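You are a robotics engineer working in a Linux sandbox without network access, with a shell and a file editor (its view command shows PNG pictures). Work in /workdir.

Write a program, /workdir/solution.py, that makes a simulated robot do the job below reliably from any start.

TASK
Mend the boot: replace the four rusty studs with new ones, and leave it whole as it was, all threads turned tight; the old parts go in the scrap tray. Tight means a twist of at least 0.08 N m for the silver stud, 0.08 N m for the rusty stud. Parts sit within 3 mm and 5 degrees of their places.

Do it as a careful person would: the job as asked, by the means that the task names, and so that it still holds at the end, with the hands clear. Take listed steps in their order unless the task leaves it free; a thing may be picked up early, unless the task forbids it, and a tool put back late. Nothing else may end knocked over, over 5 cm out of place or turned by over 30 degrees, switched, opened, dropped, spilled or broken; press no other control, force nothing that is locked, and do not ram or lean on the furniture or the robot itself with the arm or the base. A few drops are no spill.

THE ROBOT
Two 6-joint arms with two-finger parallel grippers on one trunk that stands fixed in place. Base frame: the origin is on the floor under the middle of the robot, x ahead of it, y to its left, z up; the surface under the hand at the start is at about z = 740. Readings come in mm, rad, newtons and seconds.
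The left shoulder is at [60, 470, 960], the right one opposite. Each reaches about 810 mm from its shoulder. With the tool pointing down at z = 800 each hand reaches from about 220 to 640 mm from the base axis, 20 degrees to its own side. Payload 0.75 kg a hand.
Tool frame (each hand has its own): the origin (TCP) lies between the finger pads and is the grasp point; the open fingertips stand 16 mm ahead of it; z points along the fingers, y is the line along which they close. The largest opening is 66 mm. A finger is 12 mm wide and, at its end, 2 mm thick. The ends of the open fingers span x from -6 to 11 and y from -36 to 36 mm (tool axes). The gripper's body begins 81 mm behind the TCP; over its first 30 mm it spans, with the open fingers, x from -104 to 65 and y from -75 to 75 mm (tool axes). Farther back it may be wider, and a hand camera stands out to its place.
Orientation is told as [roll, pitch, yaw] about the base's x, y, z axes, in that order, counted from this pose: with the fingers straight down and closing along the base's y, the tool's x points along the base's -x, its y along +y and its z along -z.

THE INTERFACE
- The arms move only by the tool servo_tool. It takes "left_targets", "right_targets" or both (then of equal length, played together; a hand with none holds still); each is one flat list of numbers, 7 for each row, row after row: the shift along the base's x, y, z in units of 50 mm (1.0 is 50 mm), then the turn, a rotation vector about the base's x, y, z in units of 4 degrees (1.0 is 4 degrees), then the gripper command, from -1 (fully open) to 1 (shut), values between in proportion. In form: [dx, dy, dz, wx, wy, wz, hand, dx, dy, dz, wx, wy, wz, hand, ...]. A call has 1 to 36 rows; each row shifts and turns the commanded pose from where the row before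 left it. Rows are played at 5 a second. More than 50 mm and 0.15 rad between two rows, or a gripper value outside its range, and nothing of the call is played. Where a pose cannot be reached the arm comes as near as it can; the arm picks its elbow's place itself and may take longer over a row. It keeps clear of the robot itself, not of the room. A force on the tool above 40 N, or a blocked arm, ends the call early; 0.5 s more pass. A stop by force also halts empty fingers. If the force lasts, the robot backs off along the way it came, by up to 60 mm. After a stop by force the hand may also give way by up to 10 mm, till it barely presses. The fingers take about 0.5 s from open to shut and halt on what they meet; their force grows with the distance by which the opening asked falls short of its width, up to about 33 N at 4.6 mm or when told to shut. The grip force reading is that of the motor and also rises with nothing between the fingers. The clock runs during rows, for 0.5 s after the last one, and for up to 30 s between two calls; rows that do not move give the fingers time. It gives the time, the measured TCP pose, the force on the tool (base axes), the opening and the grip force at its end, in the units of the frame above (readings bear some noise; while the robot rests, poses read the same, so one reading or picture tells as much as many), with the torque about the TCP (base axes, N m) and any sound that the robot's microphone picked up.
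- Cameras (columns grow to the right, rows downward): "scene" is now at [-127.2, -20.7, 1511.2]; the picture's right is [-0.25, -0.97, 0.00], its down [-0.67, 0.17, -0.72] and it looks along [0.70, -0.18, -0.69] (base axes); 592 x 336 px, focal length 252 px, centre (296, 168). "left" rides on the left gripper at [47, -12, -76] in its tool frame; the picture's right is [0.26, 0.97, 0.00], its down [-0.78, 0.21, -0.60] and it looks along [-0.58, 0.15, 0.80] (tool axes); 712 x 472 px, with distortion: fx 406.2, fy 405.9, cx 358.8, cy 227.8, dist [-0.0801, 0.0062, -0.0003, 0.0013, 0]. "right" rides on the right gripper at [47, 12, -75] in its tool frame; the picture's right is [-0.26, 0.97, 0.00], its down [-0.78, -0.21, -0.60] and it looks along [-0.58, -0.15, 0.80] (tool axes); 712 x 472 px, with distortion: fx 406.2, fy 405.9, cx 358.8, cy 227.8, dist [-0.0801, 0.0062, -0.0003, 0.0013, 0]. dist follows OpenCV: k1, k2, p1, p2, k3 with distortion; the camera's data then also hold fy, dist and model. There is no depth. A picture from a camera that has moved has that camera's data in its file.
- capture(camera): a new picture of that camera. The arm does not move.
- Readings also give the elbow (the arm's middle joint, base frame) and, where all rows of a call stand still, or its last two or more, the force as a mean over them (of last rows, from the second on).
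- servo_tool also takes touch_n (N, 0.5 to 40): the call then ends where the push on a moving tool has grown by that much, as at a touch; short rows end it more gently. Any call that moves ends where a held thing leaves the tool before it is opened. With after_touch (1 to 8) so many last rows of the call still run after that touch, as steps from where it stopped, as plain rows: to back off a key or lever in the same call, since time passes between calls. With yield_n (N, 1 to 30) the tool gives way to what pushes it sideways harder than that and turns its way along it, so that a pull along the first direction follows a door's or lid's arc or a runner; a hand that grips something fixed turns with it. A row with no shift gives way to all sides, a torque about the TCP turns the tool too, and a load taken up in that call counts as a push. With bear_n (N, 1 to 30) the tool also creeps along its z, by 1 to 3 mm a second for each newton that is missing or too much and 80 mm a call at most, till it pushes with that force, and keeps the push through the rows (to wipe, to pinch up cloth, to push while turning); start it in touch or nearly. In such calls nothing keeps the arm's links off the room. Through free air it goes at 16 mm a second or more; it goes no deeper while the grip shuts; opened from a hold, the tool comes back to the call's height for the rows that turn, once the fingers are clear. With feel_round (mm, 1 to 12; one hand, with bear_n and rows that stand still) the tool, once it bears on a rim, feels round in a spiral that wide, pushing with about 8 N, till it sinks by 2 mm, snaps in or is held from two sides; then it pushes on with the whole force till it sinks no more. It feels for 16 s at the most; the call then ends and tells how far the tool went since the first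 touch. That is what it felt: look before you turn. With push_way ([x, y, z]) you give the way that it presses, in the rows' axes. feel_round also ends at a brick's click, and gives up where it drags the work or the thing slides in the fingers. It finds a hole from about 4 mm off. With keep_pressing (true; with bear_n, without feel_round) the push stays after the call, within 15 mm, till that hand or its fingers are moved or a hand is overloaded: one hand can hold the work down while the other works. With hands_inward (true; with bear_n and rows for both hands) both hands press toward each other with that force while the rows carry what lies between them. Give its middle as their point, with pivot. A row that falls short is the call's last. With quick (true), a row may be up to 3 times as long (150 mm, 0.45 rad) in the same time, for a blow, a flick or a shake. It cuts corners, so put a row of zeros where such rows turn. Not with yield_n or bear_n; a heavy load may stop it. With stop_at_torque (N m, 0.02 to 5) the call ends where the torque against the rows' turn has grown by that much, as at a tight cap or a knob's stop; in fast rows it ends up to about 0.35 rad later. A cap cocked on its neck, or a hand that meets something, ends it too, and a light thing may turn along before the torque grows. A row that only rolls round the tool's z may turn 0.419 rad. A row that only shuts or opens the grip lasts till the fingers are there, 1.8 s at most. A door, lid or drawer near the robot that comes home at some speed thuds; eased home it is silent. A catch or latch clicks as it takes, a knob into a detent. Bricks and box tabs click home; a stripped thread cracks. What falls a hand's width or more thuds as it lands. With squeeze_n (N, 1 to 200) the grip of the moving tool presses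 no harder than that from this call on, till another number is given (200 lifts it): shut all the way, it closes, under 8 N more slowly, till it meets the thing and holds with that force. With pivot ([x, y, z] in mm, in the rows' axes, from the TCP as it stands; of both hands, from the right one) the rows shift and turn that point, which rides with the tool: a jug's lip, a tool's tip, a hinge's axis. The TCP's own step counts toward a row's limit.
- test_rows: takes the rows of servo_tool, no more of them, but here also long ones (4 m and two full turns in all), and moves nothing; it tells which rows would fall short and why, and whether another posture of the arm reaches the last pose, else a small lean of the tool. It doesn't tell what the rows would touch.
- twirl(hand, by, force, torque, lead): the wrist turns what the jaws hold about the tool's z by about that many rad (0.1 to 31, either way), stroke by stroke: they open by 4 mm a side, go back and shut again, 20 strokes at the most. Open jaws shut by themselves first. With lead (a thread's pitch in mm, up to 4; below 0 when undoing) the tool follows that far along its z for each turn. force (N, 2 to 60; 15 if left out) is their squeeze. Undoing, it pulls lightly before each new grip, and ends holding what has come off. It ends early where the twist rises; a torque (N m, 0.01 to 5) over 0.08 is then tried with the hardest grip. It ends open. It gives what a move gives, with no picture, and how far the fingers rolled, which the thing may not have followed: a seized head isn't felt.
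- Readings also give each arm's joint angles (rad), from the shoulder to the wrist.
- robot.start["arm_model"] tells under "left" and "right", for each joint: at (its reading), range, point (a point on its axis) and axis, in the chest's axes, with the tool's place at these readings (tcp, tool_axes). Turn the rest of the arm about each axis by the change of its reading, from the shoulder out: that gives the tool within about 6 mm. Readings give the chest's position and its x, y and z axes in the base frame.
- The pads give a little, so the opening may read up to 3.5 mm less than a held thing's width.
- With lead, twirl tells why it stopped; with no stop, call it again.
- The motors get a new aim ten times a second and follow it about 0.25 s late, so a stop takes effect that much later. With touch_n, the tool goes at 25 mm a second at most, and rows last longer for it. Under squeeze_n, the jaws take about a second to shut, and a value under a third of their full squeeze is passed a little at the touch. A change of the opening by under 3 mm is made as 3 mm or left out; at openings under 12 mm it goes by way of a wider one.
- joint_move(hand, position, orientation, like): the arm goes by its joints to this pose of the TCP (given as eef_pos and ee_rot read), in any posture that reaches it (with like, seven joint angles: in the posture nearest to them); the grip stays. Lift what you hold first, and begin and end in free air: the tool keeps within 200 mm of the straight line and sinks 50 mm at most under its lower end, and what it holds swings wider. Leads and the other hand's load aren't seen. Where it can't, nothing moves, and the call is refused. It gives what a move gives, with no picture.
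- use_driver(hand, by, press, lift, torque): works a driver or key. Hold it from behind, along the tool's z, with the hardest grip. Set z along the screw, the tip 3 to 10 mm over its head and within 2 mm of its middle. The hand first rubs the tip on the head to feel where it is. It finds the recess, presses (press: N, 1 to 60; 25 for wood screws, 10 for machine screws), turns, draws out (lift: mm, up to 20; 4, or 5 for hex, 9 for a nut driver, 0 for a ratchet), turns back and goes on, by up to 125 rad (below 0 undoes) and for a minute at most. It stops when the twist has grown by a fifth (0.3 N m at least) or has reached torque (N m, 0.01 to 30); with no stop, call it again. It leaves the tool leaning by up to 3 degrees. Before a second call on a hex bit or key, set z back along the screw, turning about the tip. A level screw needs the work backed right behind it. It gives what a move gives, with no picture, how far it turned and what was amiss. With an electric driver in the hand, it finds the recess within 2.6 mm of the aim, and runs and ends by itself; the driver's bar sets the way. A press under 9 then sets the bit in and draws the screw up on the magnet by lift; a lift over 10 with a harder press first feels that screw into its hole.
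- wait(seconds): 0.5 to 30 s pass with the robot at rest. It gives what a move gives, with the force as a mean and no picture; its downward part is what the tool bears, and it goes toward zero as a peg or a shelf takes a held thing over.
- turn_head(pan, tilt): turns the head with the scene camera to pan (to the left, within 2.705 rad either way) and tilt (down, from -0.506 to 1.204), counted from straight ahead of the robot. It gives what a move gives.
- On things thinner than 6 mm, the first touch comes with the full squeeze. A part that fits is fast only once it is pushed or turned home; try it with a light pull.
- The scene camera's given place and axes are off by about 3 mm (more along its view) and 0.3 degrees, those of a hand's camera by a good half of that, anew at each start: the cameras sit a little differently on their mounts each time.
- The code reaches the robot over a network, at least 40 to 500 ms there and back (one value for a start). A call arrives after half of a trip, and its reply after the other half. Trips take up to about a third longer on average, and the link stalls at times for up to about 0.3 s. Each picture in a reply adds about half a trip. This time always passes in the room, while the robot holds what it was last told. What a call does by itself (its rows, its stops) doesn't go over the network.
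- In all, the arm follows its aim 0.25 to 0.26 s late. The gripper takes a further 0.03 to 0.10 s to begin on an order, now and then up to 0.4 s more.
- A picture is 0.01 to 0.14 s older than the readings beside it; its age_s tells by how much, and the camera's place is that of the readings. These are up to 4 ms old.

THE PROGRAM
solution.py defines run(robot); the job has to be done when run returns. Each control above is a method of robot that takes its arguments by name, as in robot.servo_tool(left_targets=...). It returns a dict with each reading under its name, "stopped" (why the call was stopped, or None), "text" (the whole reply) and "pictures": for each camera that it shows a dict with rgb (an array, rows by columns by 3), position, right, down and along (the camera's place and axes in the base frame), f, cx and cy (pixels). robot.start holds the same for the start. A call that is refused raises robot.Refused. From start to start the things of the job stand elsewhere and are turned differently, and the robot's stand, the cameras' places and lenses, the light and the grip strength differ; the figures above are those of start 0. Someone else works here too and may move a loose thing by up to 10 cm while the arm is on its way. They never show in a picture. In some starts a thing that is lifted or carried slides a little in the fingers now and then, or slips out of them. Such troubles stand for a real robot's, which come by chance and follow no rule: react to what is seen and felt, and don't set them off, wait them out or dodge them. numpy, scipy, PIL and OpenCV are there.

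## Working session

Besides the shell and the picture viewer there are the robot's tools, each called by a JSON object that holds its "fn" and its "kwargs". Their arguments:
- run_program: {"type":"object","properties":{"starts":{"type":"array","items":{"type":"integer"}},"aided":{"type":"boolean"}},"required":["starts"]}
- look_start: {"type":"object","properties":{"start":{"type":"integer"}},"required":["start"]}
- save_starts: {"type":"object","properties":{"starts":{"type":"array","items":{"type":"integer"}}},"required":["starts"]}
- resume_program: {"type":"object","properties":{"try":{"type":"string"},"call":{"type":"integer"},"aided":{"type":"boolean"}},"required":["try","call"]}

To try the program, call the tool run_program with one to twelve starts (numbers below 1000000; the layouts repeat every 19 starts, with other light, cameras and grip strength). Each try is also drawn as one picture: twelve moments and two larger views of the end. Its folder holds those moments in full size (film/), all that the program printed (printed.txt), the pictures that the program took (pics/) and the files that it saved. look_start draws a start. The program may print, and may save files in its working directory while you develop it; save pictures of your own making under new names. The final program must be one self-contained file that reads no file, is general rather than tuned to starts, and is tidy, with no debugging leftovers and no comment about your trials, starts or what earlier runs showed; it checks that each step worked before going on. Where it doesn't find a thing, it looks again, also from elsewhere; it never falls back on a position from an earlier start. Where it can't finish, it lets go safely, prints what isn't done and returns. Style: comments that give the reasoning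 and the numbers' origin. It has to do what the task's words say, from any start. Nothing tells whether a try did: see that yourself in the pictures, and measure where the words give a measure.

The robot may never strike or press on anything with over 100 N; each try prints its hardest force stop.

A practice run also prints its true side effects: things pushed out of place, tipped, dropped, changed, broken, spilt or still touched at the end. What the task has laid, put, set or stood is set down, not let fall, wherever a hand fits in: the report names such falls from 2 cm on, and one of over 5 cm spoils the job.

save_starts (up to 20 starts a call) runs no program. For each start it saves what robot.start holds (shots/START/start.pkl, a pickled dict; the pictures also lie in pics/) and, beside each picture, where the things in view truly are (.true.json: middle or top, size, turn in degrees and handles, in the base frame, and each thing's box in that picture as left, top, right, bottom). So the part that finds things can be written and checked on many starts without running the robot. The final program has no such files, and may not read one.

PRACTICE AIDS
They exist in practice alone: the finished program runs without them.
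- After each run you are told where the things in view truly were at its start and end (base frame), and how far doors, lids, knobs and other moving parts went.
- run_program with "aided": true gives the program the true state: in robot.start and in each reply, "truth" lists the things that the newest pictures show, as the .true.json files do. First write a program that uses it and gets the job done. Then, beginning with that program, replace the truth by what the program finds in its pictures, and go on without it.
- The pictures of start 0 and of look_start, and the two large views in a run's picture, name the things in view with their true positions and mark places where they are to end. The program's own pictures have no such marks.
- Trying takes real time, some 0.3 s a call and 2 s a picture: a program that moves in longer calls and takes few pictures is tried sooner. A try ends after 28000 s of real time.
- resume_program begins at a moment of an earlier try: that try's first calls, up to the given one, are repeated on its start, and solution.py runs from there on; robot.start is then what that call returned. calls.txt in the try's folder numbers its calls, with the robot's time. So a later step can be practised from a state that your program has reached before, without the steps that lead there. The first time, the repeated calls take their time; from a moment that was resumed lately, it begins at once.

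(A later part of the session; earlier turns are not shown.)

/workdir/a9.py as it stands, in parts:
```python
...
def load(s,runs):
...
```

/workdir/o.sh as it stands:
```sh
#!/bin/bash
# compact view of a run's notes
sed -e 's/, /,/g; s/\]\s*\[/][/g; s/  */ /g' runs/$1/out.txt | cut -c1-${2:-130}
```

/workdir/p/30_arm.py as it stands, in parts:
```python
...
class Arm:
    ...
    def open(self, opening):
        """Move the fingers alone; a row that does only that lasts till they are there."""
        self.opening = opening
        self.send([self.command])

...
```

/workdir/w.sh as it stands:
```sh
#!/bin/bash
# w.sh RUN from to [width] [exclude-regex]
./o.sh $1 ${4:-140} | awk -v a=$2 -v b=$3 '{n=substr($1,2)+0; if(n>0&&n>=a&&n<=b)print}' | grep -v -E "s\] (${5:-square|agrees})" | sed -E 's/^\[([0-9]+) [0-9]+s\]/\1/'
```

```bash
cd /workdir && cat p/55*.py
```

```text
# ---------------------------------------------------------------------------- turning a stud
TURN = 2 * np.pi
PITCH, THREAD_TURNS = 0.82, 6.0        # measured: a stud rises by 4.9 mm before it comes off
CLEAR_GAP = 30.0                       # 4.5 mm a side round the boss
TIGHT = 0.14                           # N m: the task's 0.08 and twice the reading's noise


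def grip_point(tilt, depth):
    """Where the barrel's middle lies in a tool that leans by tilt against the stud's axis.

    The fingers' lowest corner reaches `depth` below that middle, and the more they lean, the
    nearer it is to the axis, so that most of the barrel's flat stays covered."""
    c, s = np.cos(tilt), np.sin(tilt)
    beside = 4.85 * max(1 - tilt / 0.75, 0)
    return np.array([8.2 - c * beside - s * depth, 0, FINGERTIP + s * beside - c * depth])


class Seat:
    """One threaded seat. Its stud is turned stroke by stroke, with a look before each new grip.

    twirl only rolls round the tool's z, but far seats are out of an upright hand's reach. So
    the hand leans as much as it must, and swings round the stud's axis as far as it then can."""

    def __init__(self, arm, home):
        self.arm, self.centre, self.kind, self.tight = arm, home.copy(), "rusty", False
        self.undone = 0.0                      # turns away from home, as counted

    @property
    def home(self):
        return np.r_[self.centre[:2], SEAT]

    @property
    def height(self):
        return self.centre[2] - SEAT

    def plan(self):
        """Choose the lean that gives the longest stroke; gives a held stud's axis in the tool."""
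        self.outward = bearing(self.centre - self.arm.shoulder)
        swings, spans = np.arange(-2.8, 2.81, 0.05), {}
        for bend in (0.6, 0.5, 0.4, 0.3):
            for self.tilt in [0.0155, *np.arange(0.13, 0.74, 0.06)]:  # 0.0155 has the wrist on the stud's axis
                fine = [swing for swing in swings if self.arm.room(self.pose(swing), bend) > 0]
                if len(fine) > 16:
                    spans[self.tilt] = (fine[0], fine[-1])
            if spans:
                break
        else:
            raise Trouble("a stud of the boot is out of reach")
        self.tilt = max(spans, key=lambda tilt: np.ptp(spans[tilt]) - 0.9 * tilt)
        self.span = spans[self.tilt]
        return self.pose(0)[2, :3]

    def pose(self, swing):
        depth = np.clip(2.0 + 0.6 * self.height, 2.0, 3.5)
        return frame(attitude(self.outward + swing, self.tilt), self.centre, grip_point(self.tilt, depth))

    def sight(self, trust=0.35, reach=5.0):
        """Update the stud's place from a picture. Its size there tells the height only roughly."""
        view = self.arm.look()
        seen, score = spot(view, (SEATED if self.height < 0.5 else LOOSE)[self.kind], self.centre, reach)
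        note("  sight", seen - self.centre, score, "h", self.height, "n", self.undone, nearest_truth(self.centre))
        if score < 0.4:
            if self.kind != "empty" and spot(view, SEATED["empty"], self.home, reach)[1] > 0.7:
                kind, self.kind, self.centre, self.undone = self.kind, "empty", self.home, THREAD_TURNS
                raise Dropped(kind, self.home)
            raise Mishap("a seat of the boot is not where it was")
        self.centre = view.on_level(view.pixels(seen), self.centre[2] + trust * (seen[2] - self.centre[2]))[0]
        return view

    def approach(self, swing, boxes):
        arm = self.arm
        note("approach", self.kind, self.centre, norm((self.centre - arm.shoulder)[:2]), np.degrees(self.tilt), np.degrees(self.span))
        arm.opening, self.swing = CLEAR_GAP, swing
        travel(arm, shifted(self.pose(swing), 30 * UP), boxes)
        self.sight(0.0, 12.0)
        arm.move(shifted(self.pose(swing), 14 * UP), 8, rest=0, learn=0)
        arm.move(shifted(self.pose(swing), UP), 6)

    def take(self, swing):
        """Let go, swing back and grip the barrel anew."""
        arm = self.arm
        if arm.opening == 0:
            arm.opening = CLEAR_GAP
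            swings = self.swing + self.arc(swing - self.swing)
            arm.follow([arm.joints] + [arm.joints_for(self.pose(a)) for a in swings], quick=True)
        self.swing = swing
        for attempt in range(4):
            self.sight()
            miss = arm.settle(self.pose(swing), 1.5, 4)
            gap = arm.shut()
            note("  take", miss, gap, carry(inverse(arm.pose), self.centre) - carry(inverse(self.pose(swing)), self.centre))
            # The opening reads 16 to 17 on the barrel, 19 on the boss under it, and less on its upper edge.
            if 15.5 - attempt < gap < 18.3:
                return
            arm.open(CLEAR_GAP)
            self.centre[2] += 1.2 * np.sign(gap - 17)
        raise Mishap("the fingers do not get hold of a stud's barrel")

    def arc(self, angle, pace=0.4):
        return angle * eased(abs(angle) / min(pace, 0.4 if self.tilt < 0.05 else 0.3, 0.1 / np.sin(self.tilt)))

    def turn(self, angle, pace=0.4, **options):
        """Turn the gripped stud, above 0 undoing it; says whether stop_at_torque ended the turn."""
        arm, start = self.arm, self.arm.pose
        axis = unit(carry(start, -HAND * UP) - self.centre)           # through the wrist, so the arm may rest
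        axis = axis if angle_between(axis, UP) < 0.025 else UP
        held, lead = carry(inverse(start), self.centre), PITCH / TURN * UP
        path = [frame(turn(axis * a) @ start[:3, :3], self.centre + lead * a, held) for a in self.arc(angle, pace)]
        # The boot stands free, and it wanders off if the hand takes any of its weight.
        stopped = arm.follow([arm.joints_for(pose) for pose in path], rest=0, learn=0, bear=3, quick=not options, **options)
        if stopped:
            angle = turn_vector(arm.pose @ inverse(start))[2]
        self.swing, self.undone = self.swing + angle, self.undone + angle / TURN
        self.centre[2] = max(self.centre[2] + lead[2] * angle, SEAT - 1)
        note("  turn", angle, carry(arm.pose, held) - self.centre, arm.reading("wrist_force"), arm.reading("wrist_torque")[2], arm.gap)
        return stopped

    def comes_off(self):
        """Pull at the gripped stud, and note whether it belongs to the hand or to the boot now.

        4 N is well short of the 12 N or more that lift the boot's stand."""
        arm, before = self.arm, self.arm.command
        stud = arm.held or Stud(self.kind, self.centre, UP).carried(inverse(arm.pose))
        if not arm.feel(3.5, 4.0):
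            arm.held, self.kind, self.centre, self.undone = stud, "empty", self.home, THREAD_TURNS
            return True
        arm.held, self.kind = None, stud.kind
        arm.send([before])
        return False

    def just_caught(self, kind):
        self.kind, self.centre, self.undone = kind, self.home + PITCH * THREAD_TURNS * UP, THREAD_TURNS

    def unscrew(self, boxes):
        """Ends with the rusty stud in the hand, above the boot."""
        arm = self.arm
        self.plan()
        low, high = self.span
        self.approach(low, boxes)
        for _ in range(int(9 * TURN / (high - low))):
            self.take(low)
            self.turn(high - low)
            if (self.undone > THREAD_TURNS - 0.15 or self.height > 5.5) and self.comes_off():
                arm.move(shifted(arm.pose, 25 * UP), 6)
                return
        raise Mishap("a rusty stud does not come off")

    def start(self, boxes):
        """Set the held stud's stem into the socket and turn it until the thread has caught.

        The stem goes in from about 1 mm off. Where it doesn't, the touch has at least told the
        boss's height, which fixes the socket's place on its line of sight; then it is tried all round."""
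        arm = self.arm
        self.swing = min(self.span[1] - 0.1, 0.9)
        first = self.swing

        def over(point):
            axes = self.pose(first)[:3, :3]
            return frame(turn_between(axes @ arm.held.axis, UP) @ axes, point, arm.held.centre)
        touch, rings = SEAT + 5.4, [(0, 2), (1.6, 6), (3.0, 10)]      # the stud's middle with its stem on the boss
        tries = [radius * direction(np.pi / 2, self.outward + TURN * k / count)
                 for radius, count in rings for k in range(count)]
        # From here the socket shows beside the held stud.
        lookout = frame(over(self.home)[:3, :3], self.home, arm.held.centre + [9, 0, 34])
        arm.shut()
        travel(arm, lookout, boxes)
        for count, aside in enumerate(tries):
            if count % 4 == 0:
                if count:
                    arm.move(shifted(arm.pose, 15 * UP), 8, rest=0, learn=0)
                    arm.move(lookout, 8, rest=2)
                view = self.sight(0.0, 12.0)
                pixel = view.pixels(self.home - 4 * UP)
                if not check_grip(view) or angle_between(arm.held.axis, self.pose(0)[2, :3]) > 2 * ASKEW:
                    raise Mishap("the new stud has shifted in the fingers")
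            socket = view.on_level(pixel, touch - 9.4)[0]
            goal = over(socket + aside + 14.5 * UP)
            if count % 4 == 0:
                arm.move(shifted(goal, 12 * UP), 8)
            arm.move(shifted(goal, 2.5 * UP), 8)
            arm.move(goal, 2)
            miss = arm.settle(goal, 0.7)
            arm.feel(-9, 4.0)
            self.centre, self.swing, self.undone = carry(arm.pose, arm.held.centre), first, THREAD_TURNS
            note("peck", count, miss, self.centre - socket, self.height, peek(arm))
            touch += (self.centre[2] - touch) / (count + 1)
            try:
                self.turn(-0.8)
                if not self.comes_off():
                    self.centre[2] = (self.centre[2] + SEAT + PITCH * self.undone) / 2
                    return
            finally:
                if self.kind == "empty":
                    self.centre = np.r_[socket[:2], SEAT]
        raise Mishap("the new stud's thread does not catch")

    def screw_home(self, boxes):
        """Long strokes while the thread runs free, which the count tells to a tenth of a turn.

        A slipping grip drags the boot, so the last strokes are short and slow. One is firm if it
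        stops at the torque or ends above it; friction can fake either, so three are asked for."""
        arm = self.arm
        if arm.opening:
            self.plan()
            self.approach(self.span[1], boxes)
        (low, high), firm = self.span, 0
        for _ in range(int(THREAD_TURNS * TURN / (high - low)) + 20):
            rest = self.undone * TURN
            if rest > 1.3:
                self.take(high)
                self.turn(-min(high - low, rest - 1))
                continue
            stroke = np.clip(rest + 0.4, 0.6, high - low)
            self.take((low + high + stroke) / 2)
            stopped = self.turn(-stroke, 0.08, stop_at_torque=TIGHT)
            firm += stopped or arm.reading("wrist_torque")[2] > TIGHT + 0.1 * self.tilt    # a leaning hand rubs more
            if stopped or firm == 3:
                arm.open(CLEAR_GAP)
                arm.move(shifted(arm.pose, 30 * UP), 8)
                if firm == 3:
                    self.tight = True
                    return
                self.approach((low + high + 0.6) / 2, boxes)
        raise Mishap("a new stud does not get tight")
```

```bash
cd /workdir && for s in 1008 1011 1015 1017 1019; do echo "=== $s"; ./o.sh 032_start$s 200 | grep -E "INJECT|MISHAP|Not fin|New studs" | head -14 | cut -c1-170; done; ls runs/032_start1011
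```

```text
=== 1008
[111 189s] INJECT ('rusty',3) [544.82,-145.33,894.91]
[112 190s] MISHAP a rusty stud has slipped away
[438 765s] INJECT ('new',2) [588.57,-277.05,926.13]
[439 766s] MISHAP a new stud has slipped away
[640 1112s] INJECT ('rusty',1) [494.96,-253.08,924.83]
[641 1113s] MISHAP a rusty stud has slipped away
[932 1627s] INJECT ('new',0) [424.71,-229.77,911.7]
[933 1628s] MISHAP a new stud has slipped away
New studs tight: 4,not tight: 0; empty seats: 0; rusty studs in the tray: 4,on the boot: 0,elsewhere: 0.
=== 1011
[124 232s] INJECT ('rusty',3) [625.68,-145.37,918.23]
[125 234s] MISHAP a rusty stud has slipped away
[226 417s] MISHAP stopped in row 3 (right hand): the force on the tool passed its limit at 40 N (the readings are from after the stop); the commanded pose is now the meas
[277 498s] MISHAP stopped in row 2 (right hand): the force on the tool passed its limit at 40 N (the readings are from after the stop); the commanded pose is now the meas
[515 958s] INJECT ('new',2) [604.66,-300.39,933.42]
[516 959s] MISHAP a new stud has slipped away
[682 1275s] INJECT ('rusty',1) [509.44,-332.29,927.01]
[683 1276s] MISHAP a rusty stud has slipped away
[1018 1915s] INJECT ('new',0) [461.74,-259.61,917.36]
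[1019 1916s] MISHAP a new stud has slipped away
Not finished: a new stud was not found.
New studs tight: 3,not tight: 0; empty seats: 1; rusty studs in the tray: 4,on the boot: 0,elsewhere: 0.
=== 1015
[88 156s] INJECT ('rusty',3) [554.66,-91.19,898.41]
[89 157s] MISHAP a rusty stud has slipped away
[187 332s] MISHAP stopped in row 2 (right hand): the force on the tool passed its limit at 40 N (the readings are from after the stop); the commanded pose is now the meas
[426 739s] INJECT ('new',2) [489.34,-154.42,927.23]
[427 740s] MISHAP a new stud has slipped away
[600 1062s] INJECT ('rusty',1) [525.64,-64.69,926.41]
[601 1063s] MISHAP a rusty stud has slipped away
[960 1729s] INJECT ('new',0) [366.22,-52.42,793.87]
[961 1730s] MISHAP a new stud has slipped away
Not finished: a new stud was not found.
New studs tight: 3,not tight: 0; empty seats: 1; rusty studs in the tray: 4,on the boot: 0,elsewhere: 0.
=== 1017
[92 157s] INJECT ('rusty',3) [501.68,-160.24,896.84]
[93 158s] MISHAP a rusty stud has slipped away
[382 678s] INJECT ('new',2) [441.63,-254.51,938.39]
[383 679s] MISHAP a new stud has slipped away
[419 732s] MISHAP the fingers do not get hold of a stud's barrel
[443 758s] MISHAP the fingers do not get hold of a stud's barrel
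[465 784s] MISHAP the fingers do not get hold of a stud's barrel
[482 805s] MISHAP stopped in row 1 (right hand): the force on the tool passed its limit at 40 N (the readings are from after the stop); the commanded pose is now the meas
[509 834s] MISHAP the fingers do not get hold of a stud's barrel
[532 860s] MISHAP the fingers do not get hold of a stud's barrel
[550 882s] MISHAP stopped in row 1 (right hand): the force on the tool passed its limit at 40 N (the readings are from after the stop); the commanded pose is now the meas
[575 910s] MISHAP the fingers do not get hold of a stud's barrel
[600 937s] MISHAP the fingers do not get hold of a stud's barrel
[624 965s] MISHAP the fingers do not get hold of a stud's barrel
=== 1019
[97 171s] INJECT ('rusty',3) [554.79,-193.03,905.76]
[98 172s] MISHAP a rusty stud has slipped away
[426 775s] INJECT ('new',2) [504.39,-165.65,928.05]
[427 776s] MISHAP a new stud has slipped away
[615 1119s] INJECT ('rusty',1) [534.97,-126.04,883.58]
[616 1120s] MISHAP a rusty stud has slipped away
[870 1570s] INJECT ('new',0) [417.61,-254.14,903.14]
[871 1571s] MISHAP a new stud has slipped away
[882 1590s] MISHAP a stud is no longer where it was seen
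New studs tight: 4,not tight: 0; empty seats: 0; rusty studs in the tray: 4,on the boot: 0,elsewhere: 0.
calls.txt
film
film.png
log.pkl
out.txt
pics
printed.txt
solution.py
```

```bash
cd /workdir && ./w.sh 032_start1017 376 425 170; echo; ./o.sh 032_start1003 170 | grep -B8 -A8 MISHAP
```

```text
377 grip 0.79 17.2 [2.63,0.31,12.53] -0.24
379 in hand [2.63,0.0,12.53][-0.0,0.0,-1.0] -> [2.37,-0.32,12.64][-0.02,-0.01,-1.0] 0.84 17.2 tilt 36.65 ('s',[359,-21,774],-51,38)
382 INJECT ('new',2) [441.63,-254.51,938.39]
383 MISHAP a new stud has slipped away
391 survey right new [441.0,-255.0,861.0] 150 [387,389,391] ([442.0,-257.0,878.0],1,1.03)
393 locate [1.01,1.02,0.83,1.12][[-0.0,0.0],[-0.0,0.0],[1.0,-0.0],[-0.0,0.0]]
393 approach new [442.51,-264.73,875.92] 434.11 0.89 [-160.43,160.43]
395 sight [-1.13,8.53,0.83] 1.11 h 4.92 n 6.0 ('s',[446,-257,877],32,0)
398 sight [-0.16,-0.66,0.38] 0.85 h 4.92 n 6.0 ('s',[446,-257,877],32,0)
400 take 1.48 16.8 [1.85,-0.59,0.52]
401 turn -5.6 [2.17,0.45,0.83][-0.3,-0.3,2.6] 0.0 16.8
403 sight [2.65,0.78,2.91] 0.98 h 4.32 n 5.11 ('s',[448,-256,877],71,0)
404 take 1.03 16.8 [-0.48,0.95,-0.13]
405 turn -5.6 [1.31,1.4,0.44][0.8,0.6,0.6] 0.05 16.8
406 SOUND ['heard: thud']
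407 sight [3.33,-7.72,-3.1] 0.45 h 4.61 n 4.22 ('s',[452,-219,871],-51,0)
409 take 0.77 0.0 [0.68,-0.85,-0.72]
411 sight [-1.14,-0.9,-2.58] 0.76 h 2.32 n 4.22 ('s',[452,-219,871],-51,0)
412 take 0.46 0.0 [0.35,0.11,-0.16]
414 sight [-0.1,-0.53,1.63] 0.75 h 0.22 n 4.22 ('s',[452,-219,871],-51,0)
415 take 0.56 0.0 [-0.43,0.36,0.1]
417 sight [-0.69,0.46,-0.58] 0.74 h -0.41 n 4.22 ('s',[452,-219,871],-51,0)
418 take 1.35 0.0 [-0.84,-0.14,1.04]
419 MISHAP the fingers do not get hold of a stud's barrel
423 locate [0.91,1.1,0.68,1.09][[-1.0,0.0],[-1.0,0.0],[-4.0,-0.0],[-1.0,0.0]]
423 approach new [441.7,-264.69,869.19] 433.42 0.89 [-160.43,160.43]
425 sight [4.19,0.3,4.67] 0.84 h -1.81 n 4.22 ('s',[452,-219,871],-51,0)

[422 745s] approach new [679.25,-249.8,870.52] 657.23 41.83 [-45.84,45.84]
[425 748s] sight [1.92,1.04,-1.03] 0.96 h -0.48 n -0.18 ('s',[680,-248,871],-165,0)
[428 751s] sight [-1.67,-0.43,0.46] 0.89 h -0.48 n -0.18 ('s',[680,-248,871],-165,0)
[430 754s] take 0.75 16.4 [-0.47,0.23,0.38]
[431 757s] turn -0.6 [-1.55,0.31,0.62][-4.1,-3.2,0.1] 0.13 16.4
[433 760s] sight [-0.65,-0.52,0.3] 0.88 h -0.4 n -0.28 ('s',[680,-247,871],-165,0)
[435 762s] take 1.45 16.4 [-0.4,0.09,0.96]
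[436 767s] STOP servo_tool stopped in row 10 (right hand): the held thing left the tool; the commanded pose is now the measured one
[436 767s] MISHAP stopped in row 10 (right hand): the held thing left the tool; the commanded pose is now the measured one
Looking again: stopped in row 10 (right hand): the held thing left the tool; the commanded pose is now the measured one.
[442 775s] locate [1.19,1.22,1.03,1.07][[2.0,-7.0],[1.0,-7.0],[1.0,-8.0],[2.0,-1.0]]
[442 775s] approach new [680.32,-250.76,870.71] 657.93 41.83 [-45.84,45.84]
[444 780s] sight [1.76,1.48,-0.77] 1.05 h -0.29 n -0.28 ('s',[682,-248,871],-162,0)
[447 783s] sight [-0.19,-0.22,0.07] 0.93 h -0.29 n -0.28 ('s',[682,-248,871],-162,0)
[452 789s] take 1.89 16.4 [-1.92,-0.15,-0.43]
[453 793s] turn -0.6 [1.51,-0.05,0.25][-6.9,-2.7,-0.3] 0.18 16.4
[455 796s] sight [-0.71,-0.26,0.07] 0.91 h -0.35 n -0.38 ('s',[682,-248,871],-163,0)
```

```bash
cd /workdir && cat ts.py; python ts.py 032 | cut -c1-200 | head -50; cat runs/032_start1011/printed.txt | tail -30 | cut -c1-200
```

```text
import pickle,glob,sys,re,numpy as np
for d in sorted(glob.glob('runs/%s_*'%sys.argv[1])):
    L={e['n']:e for e in pickle.load(open(d+'/log.pkl','rb'))};s='';gf=[]
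    for l in open(d+'/out.txt'):
        m=re.match(r'\[(\d+) \d+s\] +(turn|peck) (\S+)',l)
        if not m: continue
        if m[2]=='peck': s+=' |';continue
        e=L[int(m[1])]
        if 'stop_at_torque' in e['kw']:
            s+=' %s%d'%('*' if e['r']['stopped'] else '',round(100*e['r']['right_wrist_torque'][2]));gf.append(e['r']['right_grip_force'])
    print(d[9:],'%.0f'%np.median(gf),s)
start1003 33  | 21 19 *-8 13 18 12 *-3 12 15 18 17 22 16 17 *-2 | 26 41 25 | 17 31 30 | 24 *-17 30
start1004 33  | 33 23 22 | 30 21 *-10 *-12 | 23 *-5 *1 | *-2 *-6 *-7
start1008 33  | 24 *2 *-13 | 25 34 32 | 23 27 21 | *0 *2 *-9
start1010 33  | *-9 31 *-10 | *-21 *-4 28 | 17 25 *-1 | *-8 *-13 *-17
start1011 33  | 34 20 13 18 *-14 | *-17 23 20 | 21 38 36
start1015 33  | *-13 *-8 *-11 | *0 29 27 | 16 29 32
start1017 33  | 22 *0 *-10
start1019 33  | 18 33 34 | 20 31 31 | 27 31 30 | 19 33 29
start1023 33  | 36 20 20 *-8 21 *-6 | *-10 *-10 4 *-15 | 18 31 27 | 17 *-11 *-10
real s 3423 cpu 322
```

```bash
cd /workdir && ./w.sh 032_start1011 1015 1075 200; echo; ./w.sh 032_start1015 955 985 200; cat src/dev.py
```

```text
1015 in hand [2.73,-0.0,12.67][0.02,0.0,-1.0] -> [3.04,-0.19,13.18][-0.01,-0.01,-1.0] 0.96 17.0 tilt 37.62 ('s',[355,-42,774],156,38)
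1018 SOUND ['heard: thud']
1018 INJECT ('new',0) [461.74,-259.61,917.36]
1019 MISHAP a new stud has slipped away
1027 survey right new [462.0,-260.0,861.0] 150 [1023,1025,1027]
1033 survey right new [462.0,-260.0,740.0] 150 [1029,1031,1033]
1039 survey right new [462.0,-260.0,740.0] 280 [1035,1037,1039]
1045 survey right new [490.0,-291.0,740.0] 280 [1041,1043,1045]
1051 survey right new [300.0,-291.0,740.0] 280 [1047,1049,1051]
1057 survey right new [490.0,-97.0,740.0] 280 [1053,1055,1057]
1063 survey right new [680.0,-291.0,740.0] 280 [1059,1061,1063]
1069 survey right new [500.0,-300.0,740.0] 190 [1065,1067,1069]
1075 survey right new [500.0,-200.0,740.0] 190 [1071,1073,1075]

956 grip 0.69 17.0 [3.9,-0.08,12.5] 1.57
958 in hand [3.9,-0.0,12.5][0.96,-0.0,-0.29] -> [2.71,-0.34,11.87][0.96,-0.0,-0.29] 0.93 17.0 tilt 121.34 ('s',[432,-108,775],25,121)
960 INJECT ('new',0) [366.22,-52.42,793.87]
961 MISHAP a new stud has slipped away
969 survey right new [366.0,-53.0,740.0] 150 [965,967,969]
975 survey right new [366.0,-53.0,740.0] 280 [971,973,975]
981 survey right new [300.0,-97.0,740.0] 280 [977,979,981]

# ======== dev only
import pickle, time
np.set_printoptions(precision=2, suppress=True, linewidth=200)
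LOG = []; STATE = {'n': 0, 't': 0}
def note(*a): print(f"[{STATE['n']} {STATE['t']:.0f}s]", *[round(float(x), 2) if isinstance(x, (float, np.floating)) else (x.round(2).tolist() if isinstance(x, np.ndarray) else x) for x in a])
def save(): pickle.dump(LOG, open('log.pkl', 'wb'))
class Spy:
    def __init__(s, r): s.r = r; s.start = r.start; s.Refused = r.Refused
    def __getattr__(s, k):
        def f(**kw):
            STATE['n'] += 1; r = getattr(s.r, k)(**kw); STATE['t'] = r.get('time_s', STATE['t'])
            if r.get('truth') and k == 'capture': STATE['truth'] = r['truth']
            LOG.append(dict(n=STATE['n'], call=k, kw={a: (len(b) // 7 if a.endswith('targets') else b) for a, b in kw.items()}, r={a: b for a, b in r.items() if a not in ('pictures', 'arm_model') and (a != 'truth' or k == 'capture')}))
            if r.get('stopped'): note('STOP', k, r['stopped'])
            extra = [l for l in r['text'].split('\n') if 'sound' in l.lower() or 'heard' in l.lower()]
            if extra: note('SOUND', extra)
            return r
        return f
_look = Arm.look
def _l(s):
    v = _look(s); v.n = STATE['n']; LOG[-1]['cal'] = (s.offsets.copy(), s.shift.copy(), s.mount.copy(), s.gap, s.given_mount); v.truth = STATE.get('truth'); return v
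Arm.look = _l
def note_lag(A, last, heading, free, path): LOG[-1].update(side=A.side, cmd=A.command.copy(), q=A.joints, want=last, heading=heading, free=free, trim=A.trim.copy(), steps=len(path), run=abs(path[-1] - path[max(len(path) - 4, 0)]))
def show(A, t=''):
    T = A.pose; note(t, carry(T, [3, 0, 16]), 'tilt', np.degrees(T[:2, 2]), 'F', A.reading('wrist_force'), A.reading('wrist_torque'), 'gap', A.gap, float(A.reading('grip_force')))
def tr(kind='stud'):
    return [(t['name'][0], t['centre'], t['yaw'], t['tilt']) for t in STATE.get('truth') or [] if t['name'].endswith(kind)]
_run0 = run
def run(robot): _run0(Spy(robot))
def nearest_truth(p):
    T = tr()
    if not T: return None
    t = min(T, key=lambda t: norm(np.array(t[1]) - p)); return (t[0], [int(v) for v in t[1]], int(t[2]), t[3])
def peek(arm):
    if not STATE.get('truth'): return ''
    arm.look(); return nearest_truth(carry(arm.pose, GRIP))
```

View /workdir/runs/032_start1011/film.png

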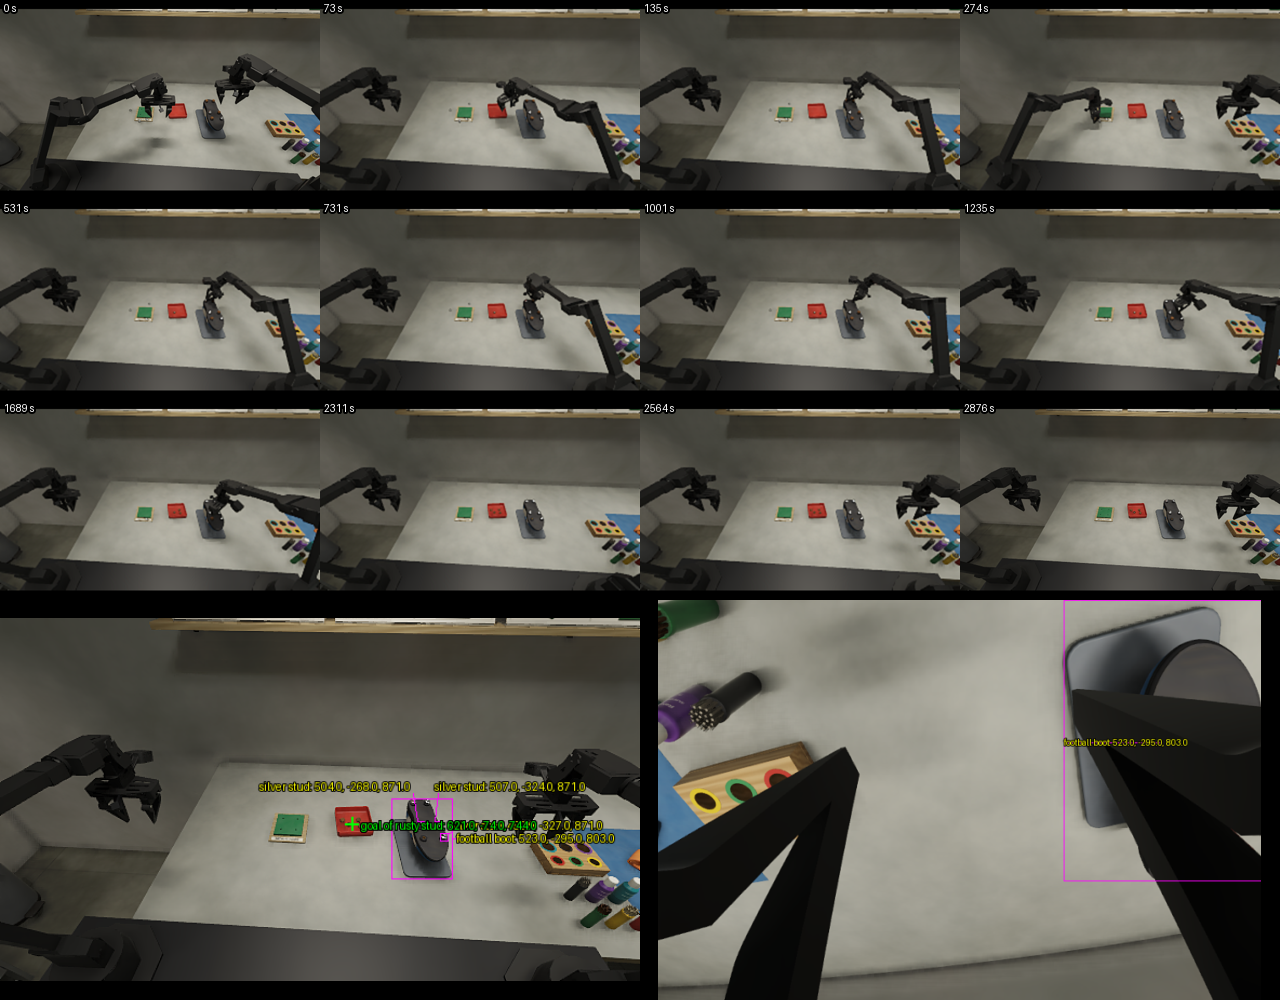

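```bash
cd /workdir && cat > h1.py <<'E'
import pickle,sys,numpy as np
for run,n0 in (('032_start1011',1018),('032_start1015',960)):
    L=pickle.load(open(f'runs/{run}/log.pkl','rb'));seen={}
    for e in L:
        if e['n']>n0 and e['call']=='capture':
            for t in e['r'].get('truth') or []:
                if t['name'].startswith('silver'):
                    seen.setdefault(tuple(int(round(v/4)*4) for v in t['centre']),[]).append(e['n'])
    print(run,{k:(len(v),v[0]) for k,v in seen.items()})
E
python h1.py; ./w.sh 032_start1011 215 232 200;./w.sh 032_start1011 268 280 200; ./w.sh 032_start1015 176 190 200
```

```text
032_start1011 {(508, -324, 872): (49, 1023), (612, -268, 872): (43, 1023), (504, -268, 872): (218, 1023), (392, -176, 728): (1, 1023), (460, -328, 872): (218, 1023), (392, -176, 724): (1, 1025), (616, -312, 872): (52, 1025), (392, -180, 728): (1, 1027), (392, -180, 724): (1, 1029), (388, -184, 724): (2, 1031), (388, -184, 728): (1, 1033), (388, -188, 724): (2, 1037), (384, -192, 724): (2, 1041), (384, -196, 724): (1, 1045), (384, -200, 724): (2, 1047), (384, -200, 728): (1, 1049), (384, -204, 728): (1, 1053), (384, -208, 724): (2, 1055), (384, -212, 724): (1, 1059), (384, -216, 728): (1, 1061), (384, -216, 724): (1, 1063), (384, -220, 724): (3, 1065), (384, -224, 728): (2, 1071), (384, -228, 724): (1, 1075), (380, -228, 724): (1, 1077), (380, -228, 728): (1, 1079), (380, -232, 728): (1, 1081), (380, -232, 724): (1, 1083), (380, -236, 724): (1, 1085), (380, -236, 728): (1, 1087), (380, -240, 724): (1, 1089), (380, -240, 728): (1, 1091), (376, -240, 724): (1, 1093), (376, -240, 728): (1, 1095), (376, -244, 724): (1, 1097), (376, -248, 728): (2, 1099), (376, -252, 728): (2, 1103), (376, -256, 724): (2, 1107), (372, -260, 724): (1, 1111), (372,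 -264, 724): (2, 1113), (372, -264, 728): (1, 1115), (368, -272, 724): (4, 1119), (368, -272, 728): (1, 1125), (368, -276, 728): (1, 1129), (368, -276, 724): (1, 1131), (368, -280, 728): (3, 1133), (368, -284, 724): (2, 1139), (368, -288, 724): (3, 1143), (368, -292, 724): (2, 1149), (368, -296, 724): (1, 1153), (368, -300, 724): (1, 1155), (364, -300, 728): (1, 1157), (364, -304, 724): (2, 1159), (364, -308, 724): (2, 1163)}
032_start1015 {(456, -252, 872): (304, 965), (384, -64, 724): (1, 965), (408, -308, 872): (304, 965), (380, -64, 728): (1, 967), (380, -68, 728): (1, 969), (380, -68, 724): (1, 971), (560, -256, 872): (104, 973), (380, -72, 724): (2, 973), (376, -72, 724): (1, 977), (376, -76, 724): (3, 979), (456, -308, 872): (76, 981), (376, -80, 724): (2, 985), (560, -304, 872): (98, 987)}
216 sight [1.05,2.26,-1.82] 0.86 h 0.0 n 6.0 ('s',[610,-278,905],-95,1)
216 in hand [3.32,-0.0,12.61][-0.52,-0.0,-0.86] -> [3.38,-0.42,12.58][-0.52,0.01,-0.86] 0.97 16.6 tilt 0.67 ('s',[610,-278,905],-95,1)
220 feel 2.0 [-2.23,-0.5,-4.77] 0.82 16.6
221 feel 4.0 [-0.83,-0.03,-4.73] 1.58 16.6
222 feel 6.0 [-1.24,-0.49,-5.84] 2.29 16.6
223 feel 8.0 [-1.27,-0.05,-5.84] 3.71 16.6
224 feel 10.0 [-1.18,-0.04,-5.85] 5.35 16.6
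225 peck 0 0.46 [-1.18,0.39,8.81] 4.81 ('s',[611,-267,877],-95,2)
226 STOP servo_tool stopped in row 3 (right hand): the force on the tool passed its limit at 40 N (the readings are from after the stop); the commanded pose is now the measured one
226 MISHAP stopped in row 3 (right hand): the force on the tool passed its limit at 40 N (the readings are from after the stop); the commanded pose is now the measured one
227 feel 2.0 [-0.62,1.19,2.95] -2.0 17.0
228 feel 4.0 [-0.5,1.09,3.05] -1.92 17.0
229 feel 6.0 [-0.03,0.93,5.68] 0.25 17.0
275 feel 2.0 [-0.49,-0.56,-3.32] 0.08 17.0
276 feel 4.0 [-0.74,-0.37,-4.64] 1.96 17.0
277 STOP servo_tool stopped in row 2 (right hand): the force on the tool passed its limit at 40 N (the readings are from after the stop); the commanded pose is now the measured one
277 MISHAP stopped in row 2 (right hand): the force on the tool passed its limit at 40 N (the readings are from after the stop); the commanded pose is now the measured one
278 feel 2.0 [0.12,-0.02,-0.09] -1.53 17.0
279 feel 4.0 [0.12,0.08,0.01] -3.0 17.0
280 feel 6.0 [0.02,-0.02,0.01] -4.28 17.0
177 in hand [3.04,0.0,12.67][0.02,-0.0,-1.0] -> [3.15,-0.4,12.42][-0.02,0.01,-1.0] 0.82 17.0 tilt 37.17 ('s',[368,-65,775],123,38)
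180 sight [0.95,0.06,-0.86] 0.76 h 0.0 n 6.0 ('s',[564,-251,903],86,2)
180 in hand [3.15,-0.0,12.42][-0.02,0.0,-1.0] -> [3.17,-0.41,12.33][0.0,0.01,-1.0] 0.98 16.7 tilt 0.93 ('s',[564,-251,903],86,2)
186 feel 2.0 [-0.74,-0.42,-1.2] 2.19 16.7
187 STOP servo_tool stopped in row 2 (right hand): the force on the tool passed its limit at 40 N (the readings are from after the stop); the commanded pose is now the measured one
187 MISHAP stopped in row 2 (right hand): the force on the tool passed its limit at 40 N (the readings are from after the stop); the commanded pose is now the measured one
188 feel 2.0 [-0.02,0.07,-0.13] -1.47 16.7
189 feel 4.0 [-0.1,0.05,-0.05] -3.48 16.7
190 feel 6.0 [1.52,0.85,5.81] 0.91 16.7
```

```bash
cd /workdir; cat ts2.py; ls runs | cut -c1-3 | uniq -c | tr -s ' \n' ' '; python ts2.py 032 | cut -c1-250
```

```text
import pickle,glob,sys,re,numpy as np
F=[];N=[]
for d in sorted(glob.glob('runs/%s_*'%sys.argv[1])):
    L={e['n']:e for e in pickle.load(open(d+'/log.pkl','rb'))};s='';yaw=None;pend=None;fr=[]
    for l in open(d+'/out.txt'):
        m=re.match(r'\[(\d+) \d+s\] +(turn|peck|sight|approach) (\S+)',l)
        if not m: continue
        if m[2]=='approach': tilt=float(l.split()[-3]);continue
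        if m[2]=='peck': s+='\n   t%d'%tilt;first=True;fr=[];continue
        if m[2]=='sight':
            k=re.search(r" n (\S+) \('s', \[.*\], (-?\d+),",l)
            if k:
                if pend: s+=' [%.1f %.1f %s%d d%d]'%(*pend,(yaw-int(k[2])+20)%360-20);pend=None
                yaw,n=int(k[2]),float(k[1])
            continue
        e=L[int(m[1])];tz=e['r']['right_wrist_torque'][2]
        if 'stop_at_torque' in e['kw']:
            if first: s+=' free %d..%d'%(100*min(fr),100*max(fr));first=False
            pend=(n,float(m[3]),'*' if e['r']['stopped'] else '',round(100*tz))
        elif float(m[3])<0: fr.append(tz)
    print(d[9:],s)
 1 003 3 005 1 006 3 007 1 008 3 009 1 010 3 011 4 012 4 013 3 014 10 015 3 016 12 017 1 018 1 019 10 020 1 021 8 022 1 023 12 024 12 025 1 026 8 027 12 028 1 029 12 030 12 031 9 032 start1003 
   t41 free 4..12 [0.2 -1.4 21 d73] [-0.1 -0.6 19 d8] [-0.2 -0.2 *-8 d0] [-0.2 -0.6 13 d0] [-0.3 -0.6 18 d1] [-0.4 -0.6 12 d-1] [-0.5 -0.2 *-3 d0] [-0.5 -0.6 12 d0] [-0.6 -0.6 15 d0] [-0.7 -0.6 18 d0] [-0.8 -0.6 17 d0] [-0.9 -0.6 22 d0] [-1.0 -0.6 16
   t41 free 4..14 [0.2 -1.4 26 d55] [-0.1 -0.6 41 d0] [-0.2 -0.6 25 d237]
   t0 free 0..8 [0.2 -1.4 17 d72] [-0.1 -0.6 31 d2] [-0.2 -0.6 30 d168]
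   t0 free -1..6 [0.2 -1.4 24 d63] [-0.1 -0.2 *-17 d-2]
start1004 
   t41 free -1..12 [0.2 -1.4 33 d38] [-0.1 -0.6 23 d0] [-0.2 -0.6 22 d175]
   t41 free 3..13 [0.2 -1.4 30 d48] [-0.1 -0.6 21 d0] [-0.2 -0.3 *-10 d0] [-0.2 -0.4 *-12 d-13]
   t0 free -2..4 [0.2 -1.4 23 d64] [-0.1 -0.6 *-5 d0] [-0.1 -0.6 *1 d25]
   t0 free -2..6 [0.2 -1.0 *-2 d59] [-0.0 -0.0 *-6 d0]
start1008 
   t17 free 0..8 [0.2 -1.4 24 d59] [-0.1 -0.6 *2 d0] [-0.1 -0.5 *-13 d153]
   t0 free 0..7 [0.2 -1.4 25 d68] [-0.1 -0.6 34 d0] [-0.2 -0.6 32 d111]
   t0 free 1..8 [0.2 -1.4 23 d63] [-0.1 -0.6 27 d0] [-0.2 -0.6 21 d-8]
   t0 free 1..8 [0.2 -1.4 *0 d61] [-0.1 -0.6 *2 d0]
start1010 
   t41 free 0..14 [0.2 -0.9 *-9 d44] [0.0 -0.6 31 d0] [-0.1 -0.0 *-10 d0]
   t41 free 2..12 [0.2 -1.1 *-21 d138] [-0.0 -0.1 *-4 d0] [-0.0 -0.6 28 d217]
   t0 free 0..9 [0.2 -1.4 17 d66] [-0.1 -0.6 25 d1] [-0.2 -0.6 *-1 d-8]
   t0 free 1..9 [0.2 -1.1 *-8 d64] [-0.0 -0.0 *-13 d0]
start1011 
   t24 free 2..11 [0.2 -1.4 34 d55] [-0.1 -0.6 20 d0] [-0.2 -0.6 13 d0] [-0.2 -0.6 18 d0] [-0.3 -0.1 *-14 d176]
   t21 free 3..10 [0.2 -1.3 *-17 d63] [-0.0 -0.6 23 d0] [-0.1 -0.6 20 d275]
   t0 free -3..9 [0.2 -1.4 21 d64] [-0.1 -0.6 38 d0]
start1015 
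   t0 free -1..4 [0.2 -1.2 *-13 d62] [-0.0 -0.0 *-8 d0] [-0.0 -0.0 *-11 d0]
   t0 free 0..7 [0.2 -1.4 *0 d62] [-0.1 -0.6 29 d0] [-0.1 -0.6 27 d209]
   t0 free -5..8 [0.2 -1.4 16 d63] [-0.1 -0.6 29 d0]
start1017 
   t0 free 0..6 [0.2 -1.4 22 d69] [-0.1 -0.6 *0 d1] [-0.1 -0.0 *-10 d277]
start1019 
   t0 free 1..7 [0.2 -1.4 18 d50] [-0.1 -0.6 33 d0] [-0.2 -0.6 34 d93]
   t0 free 2..7 [0.2 -1.4 20 d65] [-0.1 -0.6 31 d0] [-0.2 -0.6 31 d45]
   t0 free -1..10 [0.2 -1.4 27 d61] [-0.1 -0.6 31 d0] [-0.2 -0.6 30 d24]
   t0 free 0..6 [0.2 -1.4 19 d65] [-0.1 -0.6 33 d0]
start1023 
   t41 free 4..14 [0.2 -1.4 36 d21] [-0.1 -0.6 20 d0] [-0.2 -0.6 20 d0] [-0.2 -0.3 *-8 d0] [-0.3 -0.6 21 d0] [-0.4 -0.4 *-6 d174]
   t41 free 0..12 [0.2 -0.7 *-10 d38] [0.0 -0.2 *-10 d0] [0.0 -0.6 4 d0] [-0.1 -0.2 *-15 d-11]
   t14 free -1..9 [0.2 -1.4 18 d67] [-0.1 -0.6 31 d1] [-0.2 -0.6 27 d205]
   t0 free -2..6 [0.2 -1.4 17 d63] [-0.1 -0.1 *-11 d0]
```

```bash
cd /workdir && ./w.sh 032_start1003 385 500 150 | grep -E "turn|take|STOP" | cut -c1-110
```

```text
385 turn -1.6 [0.19,-1.14,-0.31][-12.7,-7.0,1.4] 0.04 16.4
388 take 0.31 16.4 [-0.02,0.0,-0.08]
389 turn -1.6 [0.48,-1.33,-0.39][-11.7,-7.3,0.7] 0.09 16.4
392 take 0.47 16.4 [-0.14,0.01,-0.3]
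393 turn -1.6 [0.62,-1.63,-0.28][-9.9,-5.6,0.3] 0.07 16.4
396 take 1.46 16.4 [0.9,-0.1,-1.29]
397 turn -1.6 [0.76,-1.26,-0.31][-13.1,-7.1,-0.1] 0.11 16.4
400 take 1.23 16.4 [0.4,-0.05,0.45]
401 turn -0.7 [0.77,-0.05,-0.51][3.5,1.0,0.6] 0.06 16.4
407 take 0.73 16.8 [0.13,-0.27,-0.74]
408 turn -1.4 [0.79,-1.03,-0.08][-9.9,-5.6,0.5] 0.21 16.4
414 take 0.41 16.4 [-0.23,0.26,-0.45]
415 turn -0.6 [0.97,0.09,0.13][-2.4,-3.0,-0.7] 0.19 16.4
419 take 1.65 16.4 [0.99,-0.18,0.51]
420 STOP servo_tool stopped in row 4 (right hand): the torque grew by the amount asked; the commanded pose is 
420 turn -0.16 [-0.38,-0.18,-0.09][-1.7,-0.6,-2.6] -0.08 16.4
430 take 0.75 16.4 [-0.47,0.23,0.38]
431 turn -0.6 [-1.55,0.31,0.62][-4.1,-3.2,0.1] 0.13 16.4
435 take 1.45 16.4 [-0.4,0.09,0.96]
436 STOP servo_tool stopped in row 10 (right hand): the held thing left the tool; the commanded pose is now th
452 take 1.89 16.4 [-1.92,-0.15,-0.43]
453 turn -0.6 [1.51,-0.05,0.25][-6.9,-2.7,-0.3] 0.18 16.4
460 take 2.46 16.4 [1.92,-0.04,1.49]
461 turn -0.6 [0.66,0.43,0.33][-2.5,-2.5,-0.2] 0.12 16.4
466 take 0.84 16.4 [0.73,0.07,-0.43]
467 STOP servo_tool stopped in row 4 (right hand): the torque grew by the amount asked; the commanded pose is 
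467 turn -0.16 [0.18,0.18,-0.07][-2.7,-0.8,-1.8] -0.03 16.4
477 take 0.63 16.4 [-0.36,0.15,0.36]
478 turn -0.6 [-1.03,0.19,0.01][-5.5,-2.2,-0.7] 0.12 16.4
484 take 0.63 16.4 [-0.07,0.38,-0.35]
485 turn -0.6 [-0.5,0.5,0.31][-4.0,-3.1,0.9] 0.15 16.4
489 take 1.42 16.8 [-1.11,0.25,-0.39]
490 turn -0.6 [0.26,0.59,0.01][-8.4,-4.0,1.5] 0.18 16.4
493 take 1.48 16.4 [-0.78,0.11,0.28]
494 turn -0.6 [0.79,0.35,0.23][-5.1,-1.7,0.4] 0.17 16.4
497 take 1.2 16.4 [-0.89,0.28,-0.26]
498 turn -0.6 [-0.75,0.7,-0.2][-6.7,-4.4,1.3] 0.22 16.4
```

```bash
cd /workdir && ls runs/014_*; for d in runs/014_*; do echo $d; grep -i -E "squeeze|tight" $d/out.txt | tail -12 | cut -c1-260; done; tail -5 runs/032_start1003/printed.txt | cut -c1-400
```

```text
runs/014_start10:
calls.txt
film
film.png
log.pkl
out.txt
pics
printed.txt
solution.py

runs/014_start12:
calls.txt
film
film.png
log.pkl
out.txt
pics
printed.txt
solution.py

runs/014_start16:
calls.txt
film
film.png
log.pkl
out.txt
pics
printed.txt
solution.py
runs/014_start10
[269 381s] squeeze 8 [324.87, -261.72, 868.43] tilt [-0.7, -0.49] F [0.1, 0.3, 0.4] [0.08, -0.21, 0.0] gap 17.4 7.6
[276 390s] squeeze 14 [323.24, -262.07, 868.13] tilt [-1.12, -0.33] F [4.9, 3.6, 0.2] [-0.05, 0.01, 0.02] gap 17.1 11.9
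[283 399s] squeeze 22 [322.55, -262.64, 868.93] tilt [-1.11, -0.52] F [-1.3, 0.0, 1.1] [-0.14, 0.01, -0.03] gap 16.8 19.3
[290 407s] squeeze 200 [324.72, -261.73, 869.52] tilt [-0.53, -0.43] F [-3.0, -2.0, 0.1] [-0.11, 0.09, 0.07] gap 16.8 33.5
runs/014_start12
[287 396s] squeeze 8 [398.85, -309.21, 868.62] tilt [-0.92, 0.1] F [-0.1, -0.8, 1.7] [0.0, 0.08, -0.02] gap 17.7 4.7
[296 407s] squeeze 14 [400.01, -309.26, 870.6] tilt [-0.67, 0.14] F [3.6, 2.2, 0.8] [-0.05, 0.19, 0.03] gap 17.2 11.5
[303 415s] squeeze 22 [400.04, -309.38, 869.06] tilt [-1.01, -0.09] F [2.5, 1.6, 0.2] [-0.01, 0.0, 0.01] gap 17.0 19.3
[310 424s] squeeze 200 [399.94, -309.23, 869.13] tilt [-0.69, -0.04] F [-1.1, 0.0, 2.0] [0.08, -0.16, 0.0] gap 16.7 32.9
runs/014_start16
[330 600s] squeeze 8 [688.3, -239.89, 872.03] tilt [19.66, 32.71] F [2.6, 0.5, 0.3] [0.01, 0.02, -0.04] gap 17.5 7.1
[336 610s] squeeze 14 [690.07, -237.23, 873.59] tilt [19.7, 32.9] F [-5.4, -0.9, 1.0] [-0.08, -0.03, 0.12] gap 17.3 12.2
[342 620s] squeeze 22 [689.53, -238.04, 873.05] tilt [19.57, 32.77] F [-2.5, -1.9, 0.7] [-0.08, 0.08, 0.07] gap 16.7 18.1
[348 630s] squeeze 200 [689.61, -238.39, 872.9] tilt [19.47, 32.94] F [-3.2, -0.9, 1.7] [-0.06, 0.03, -0.01] gap 16.6 32.9
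real s 2985 cpu 91
```

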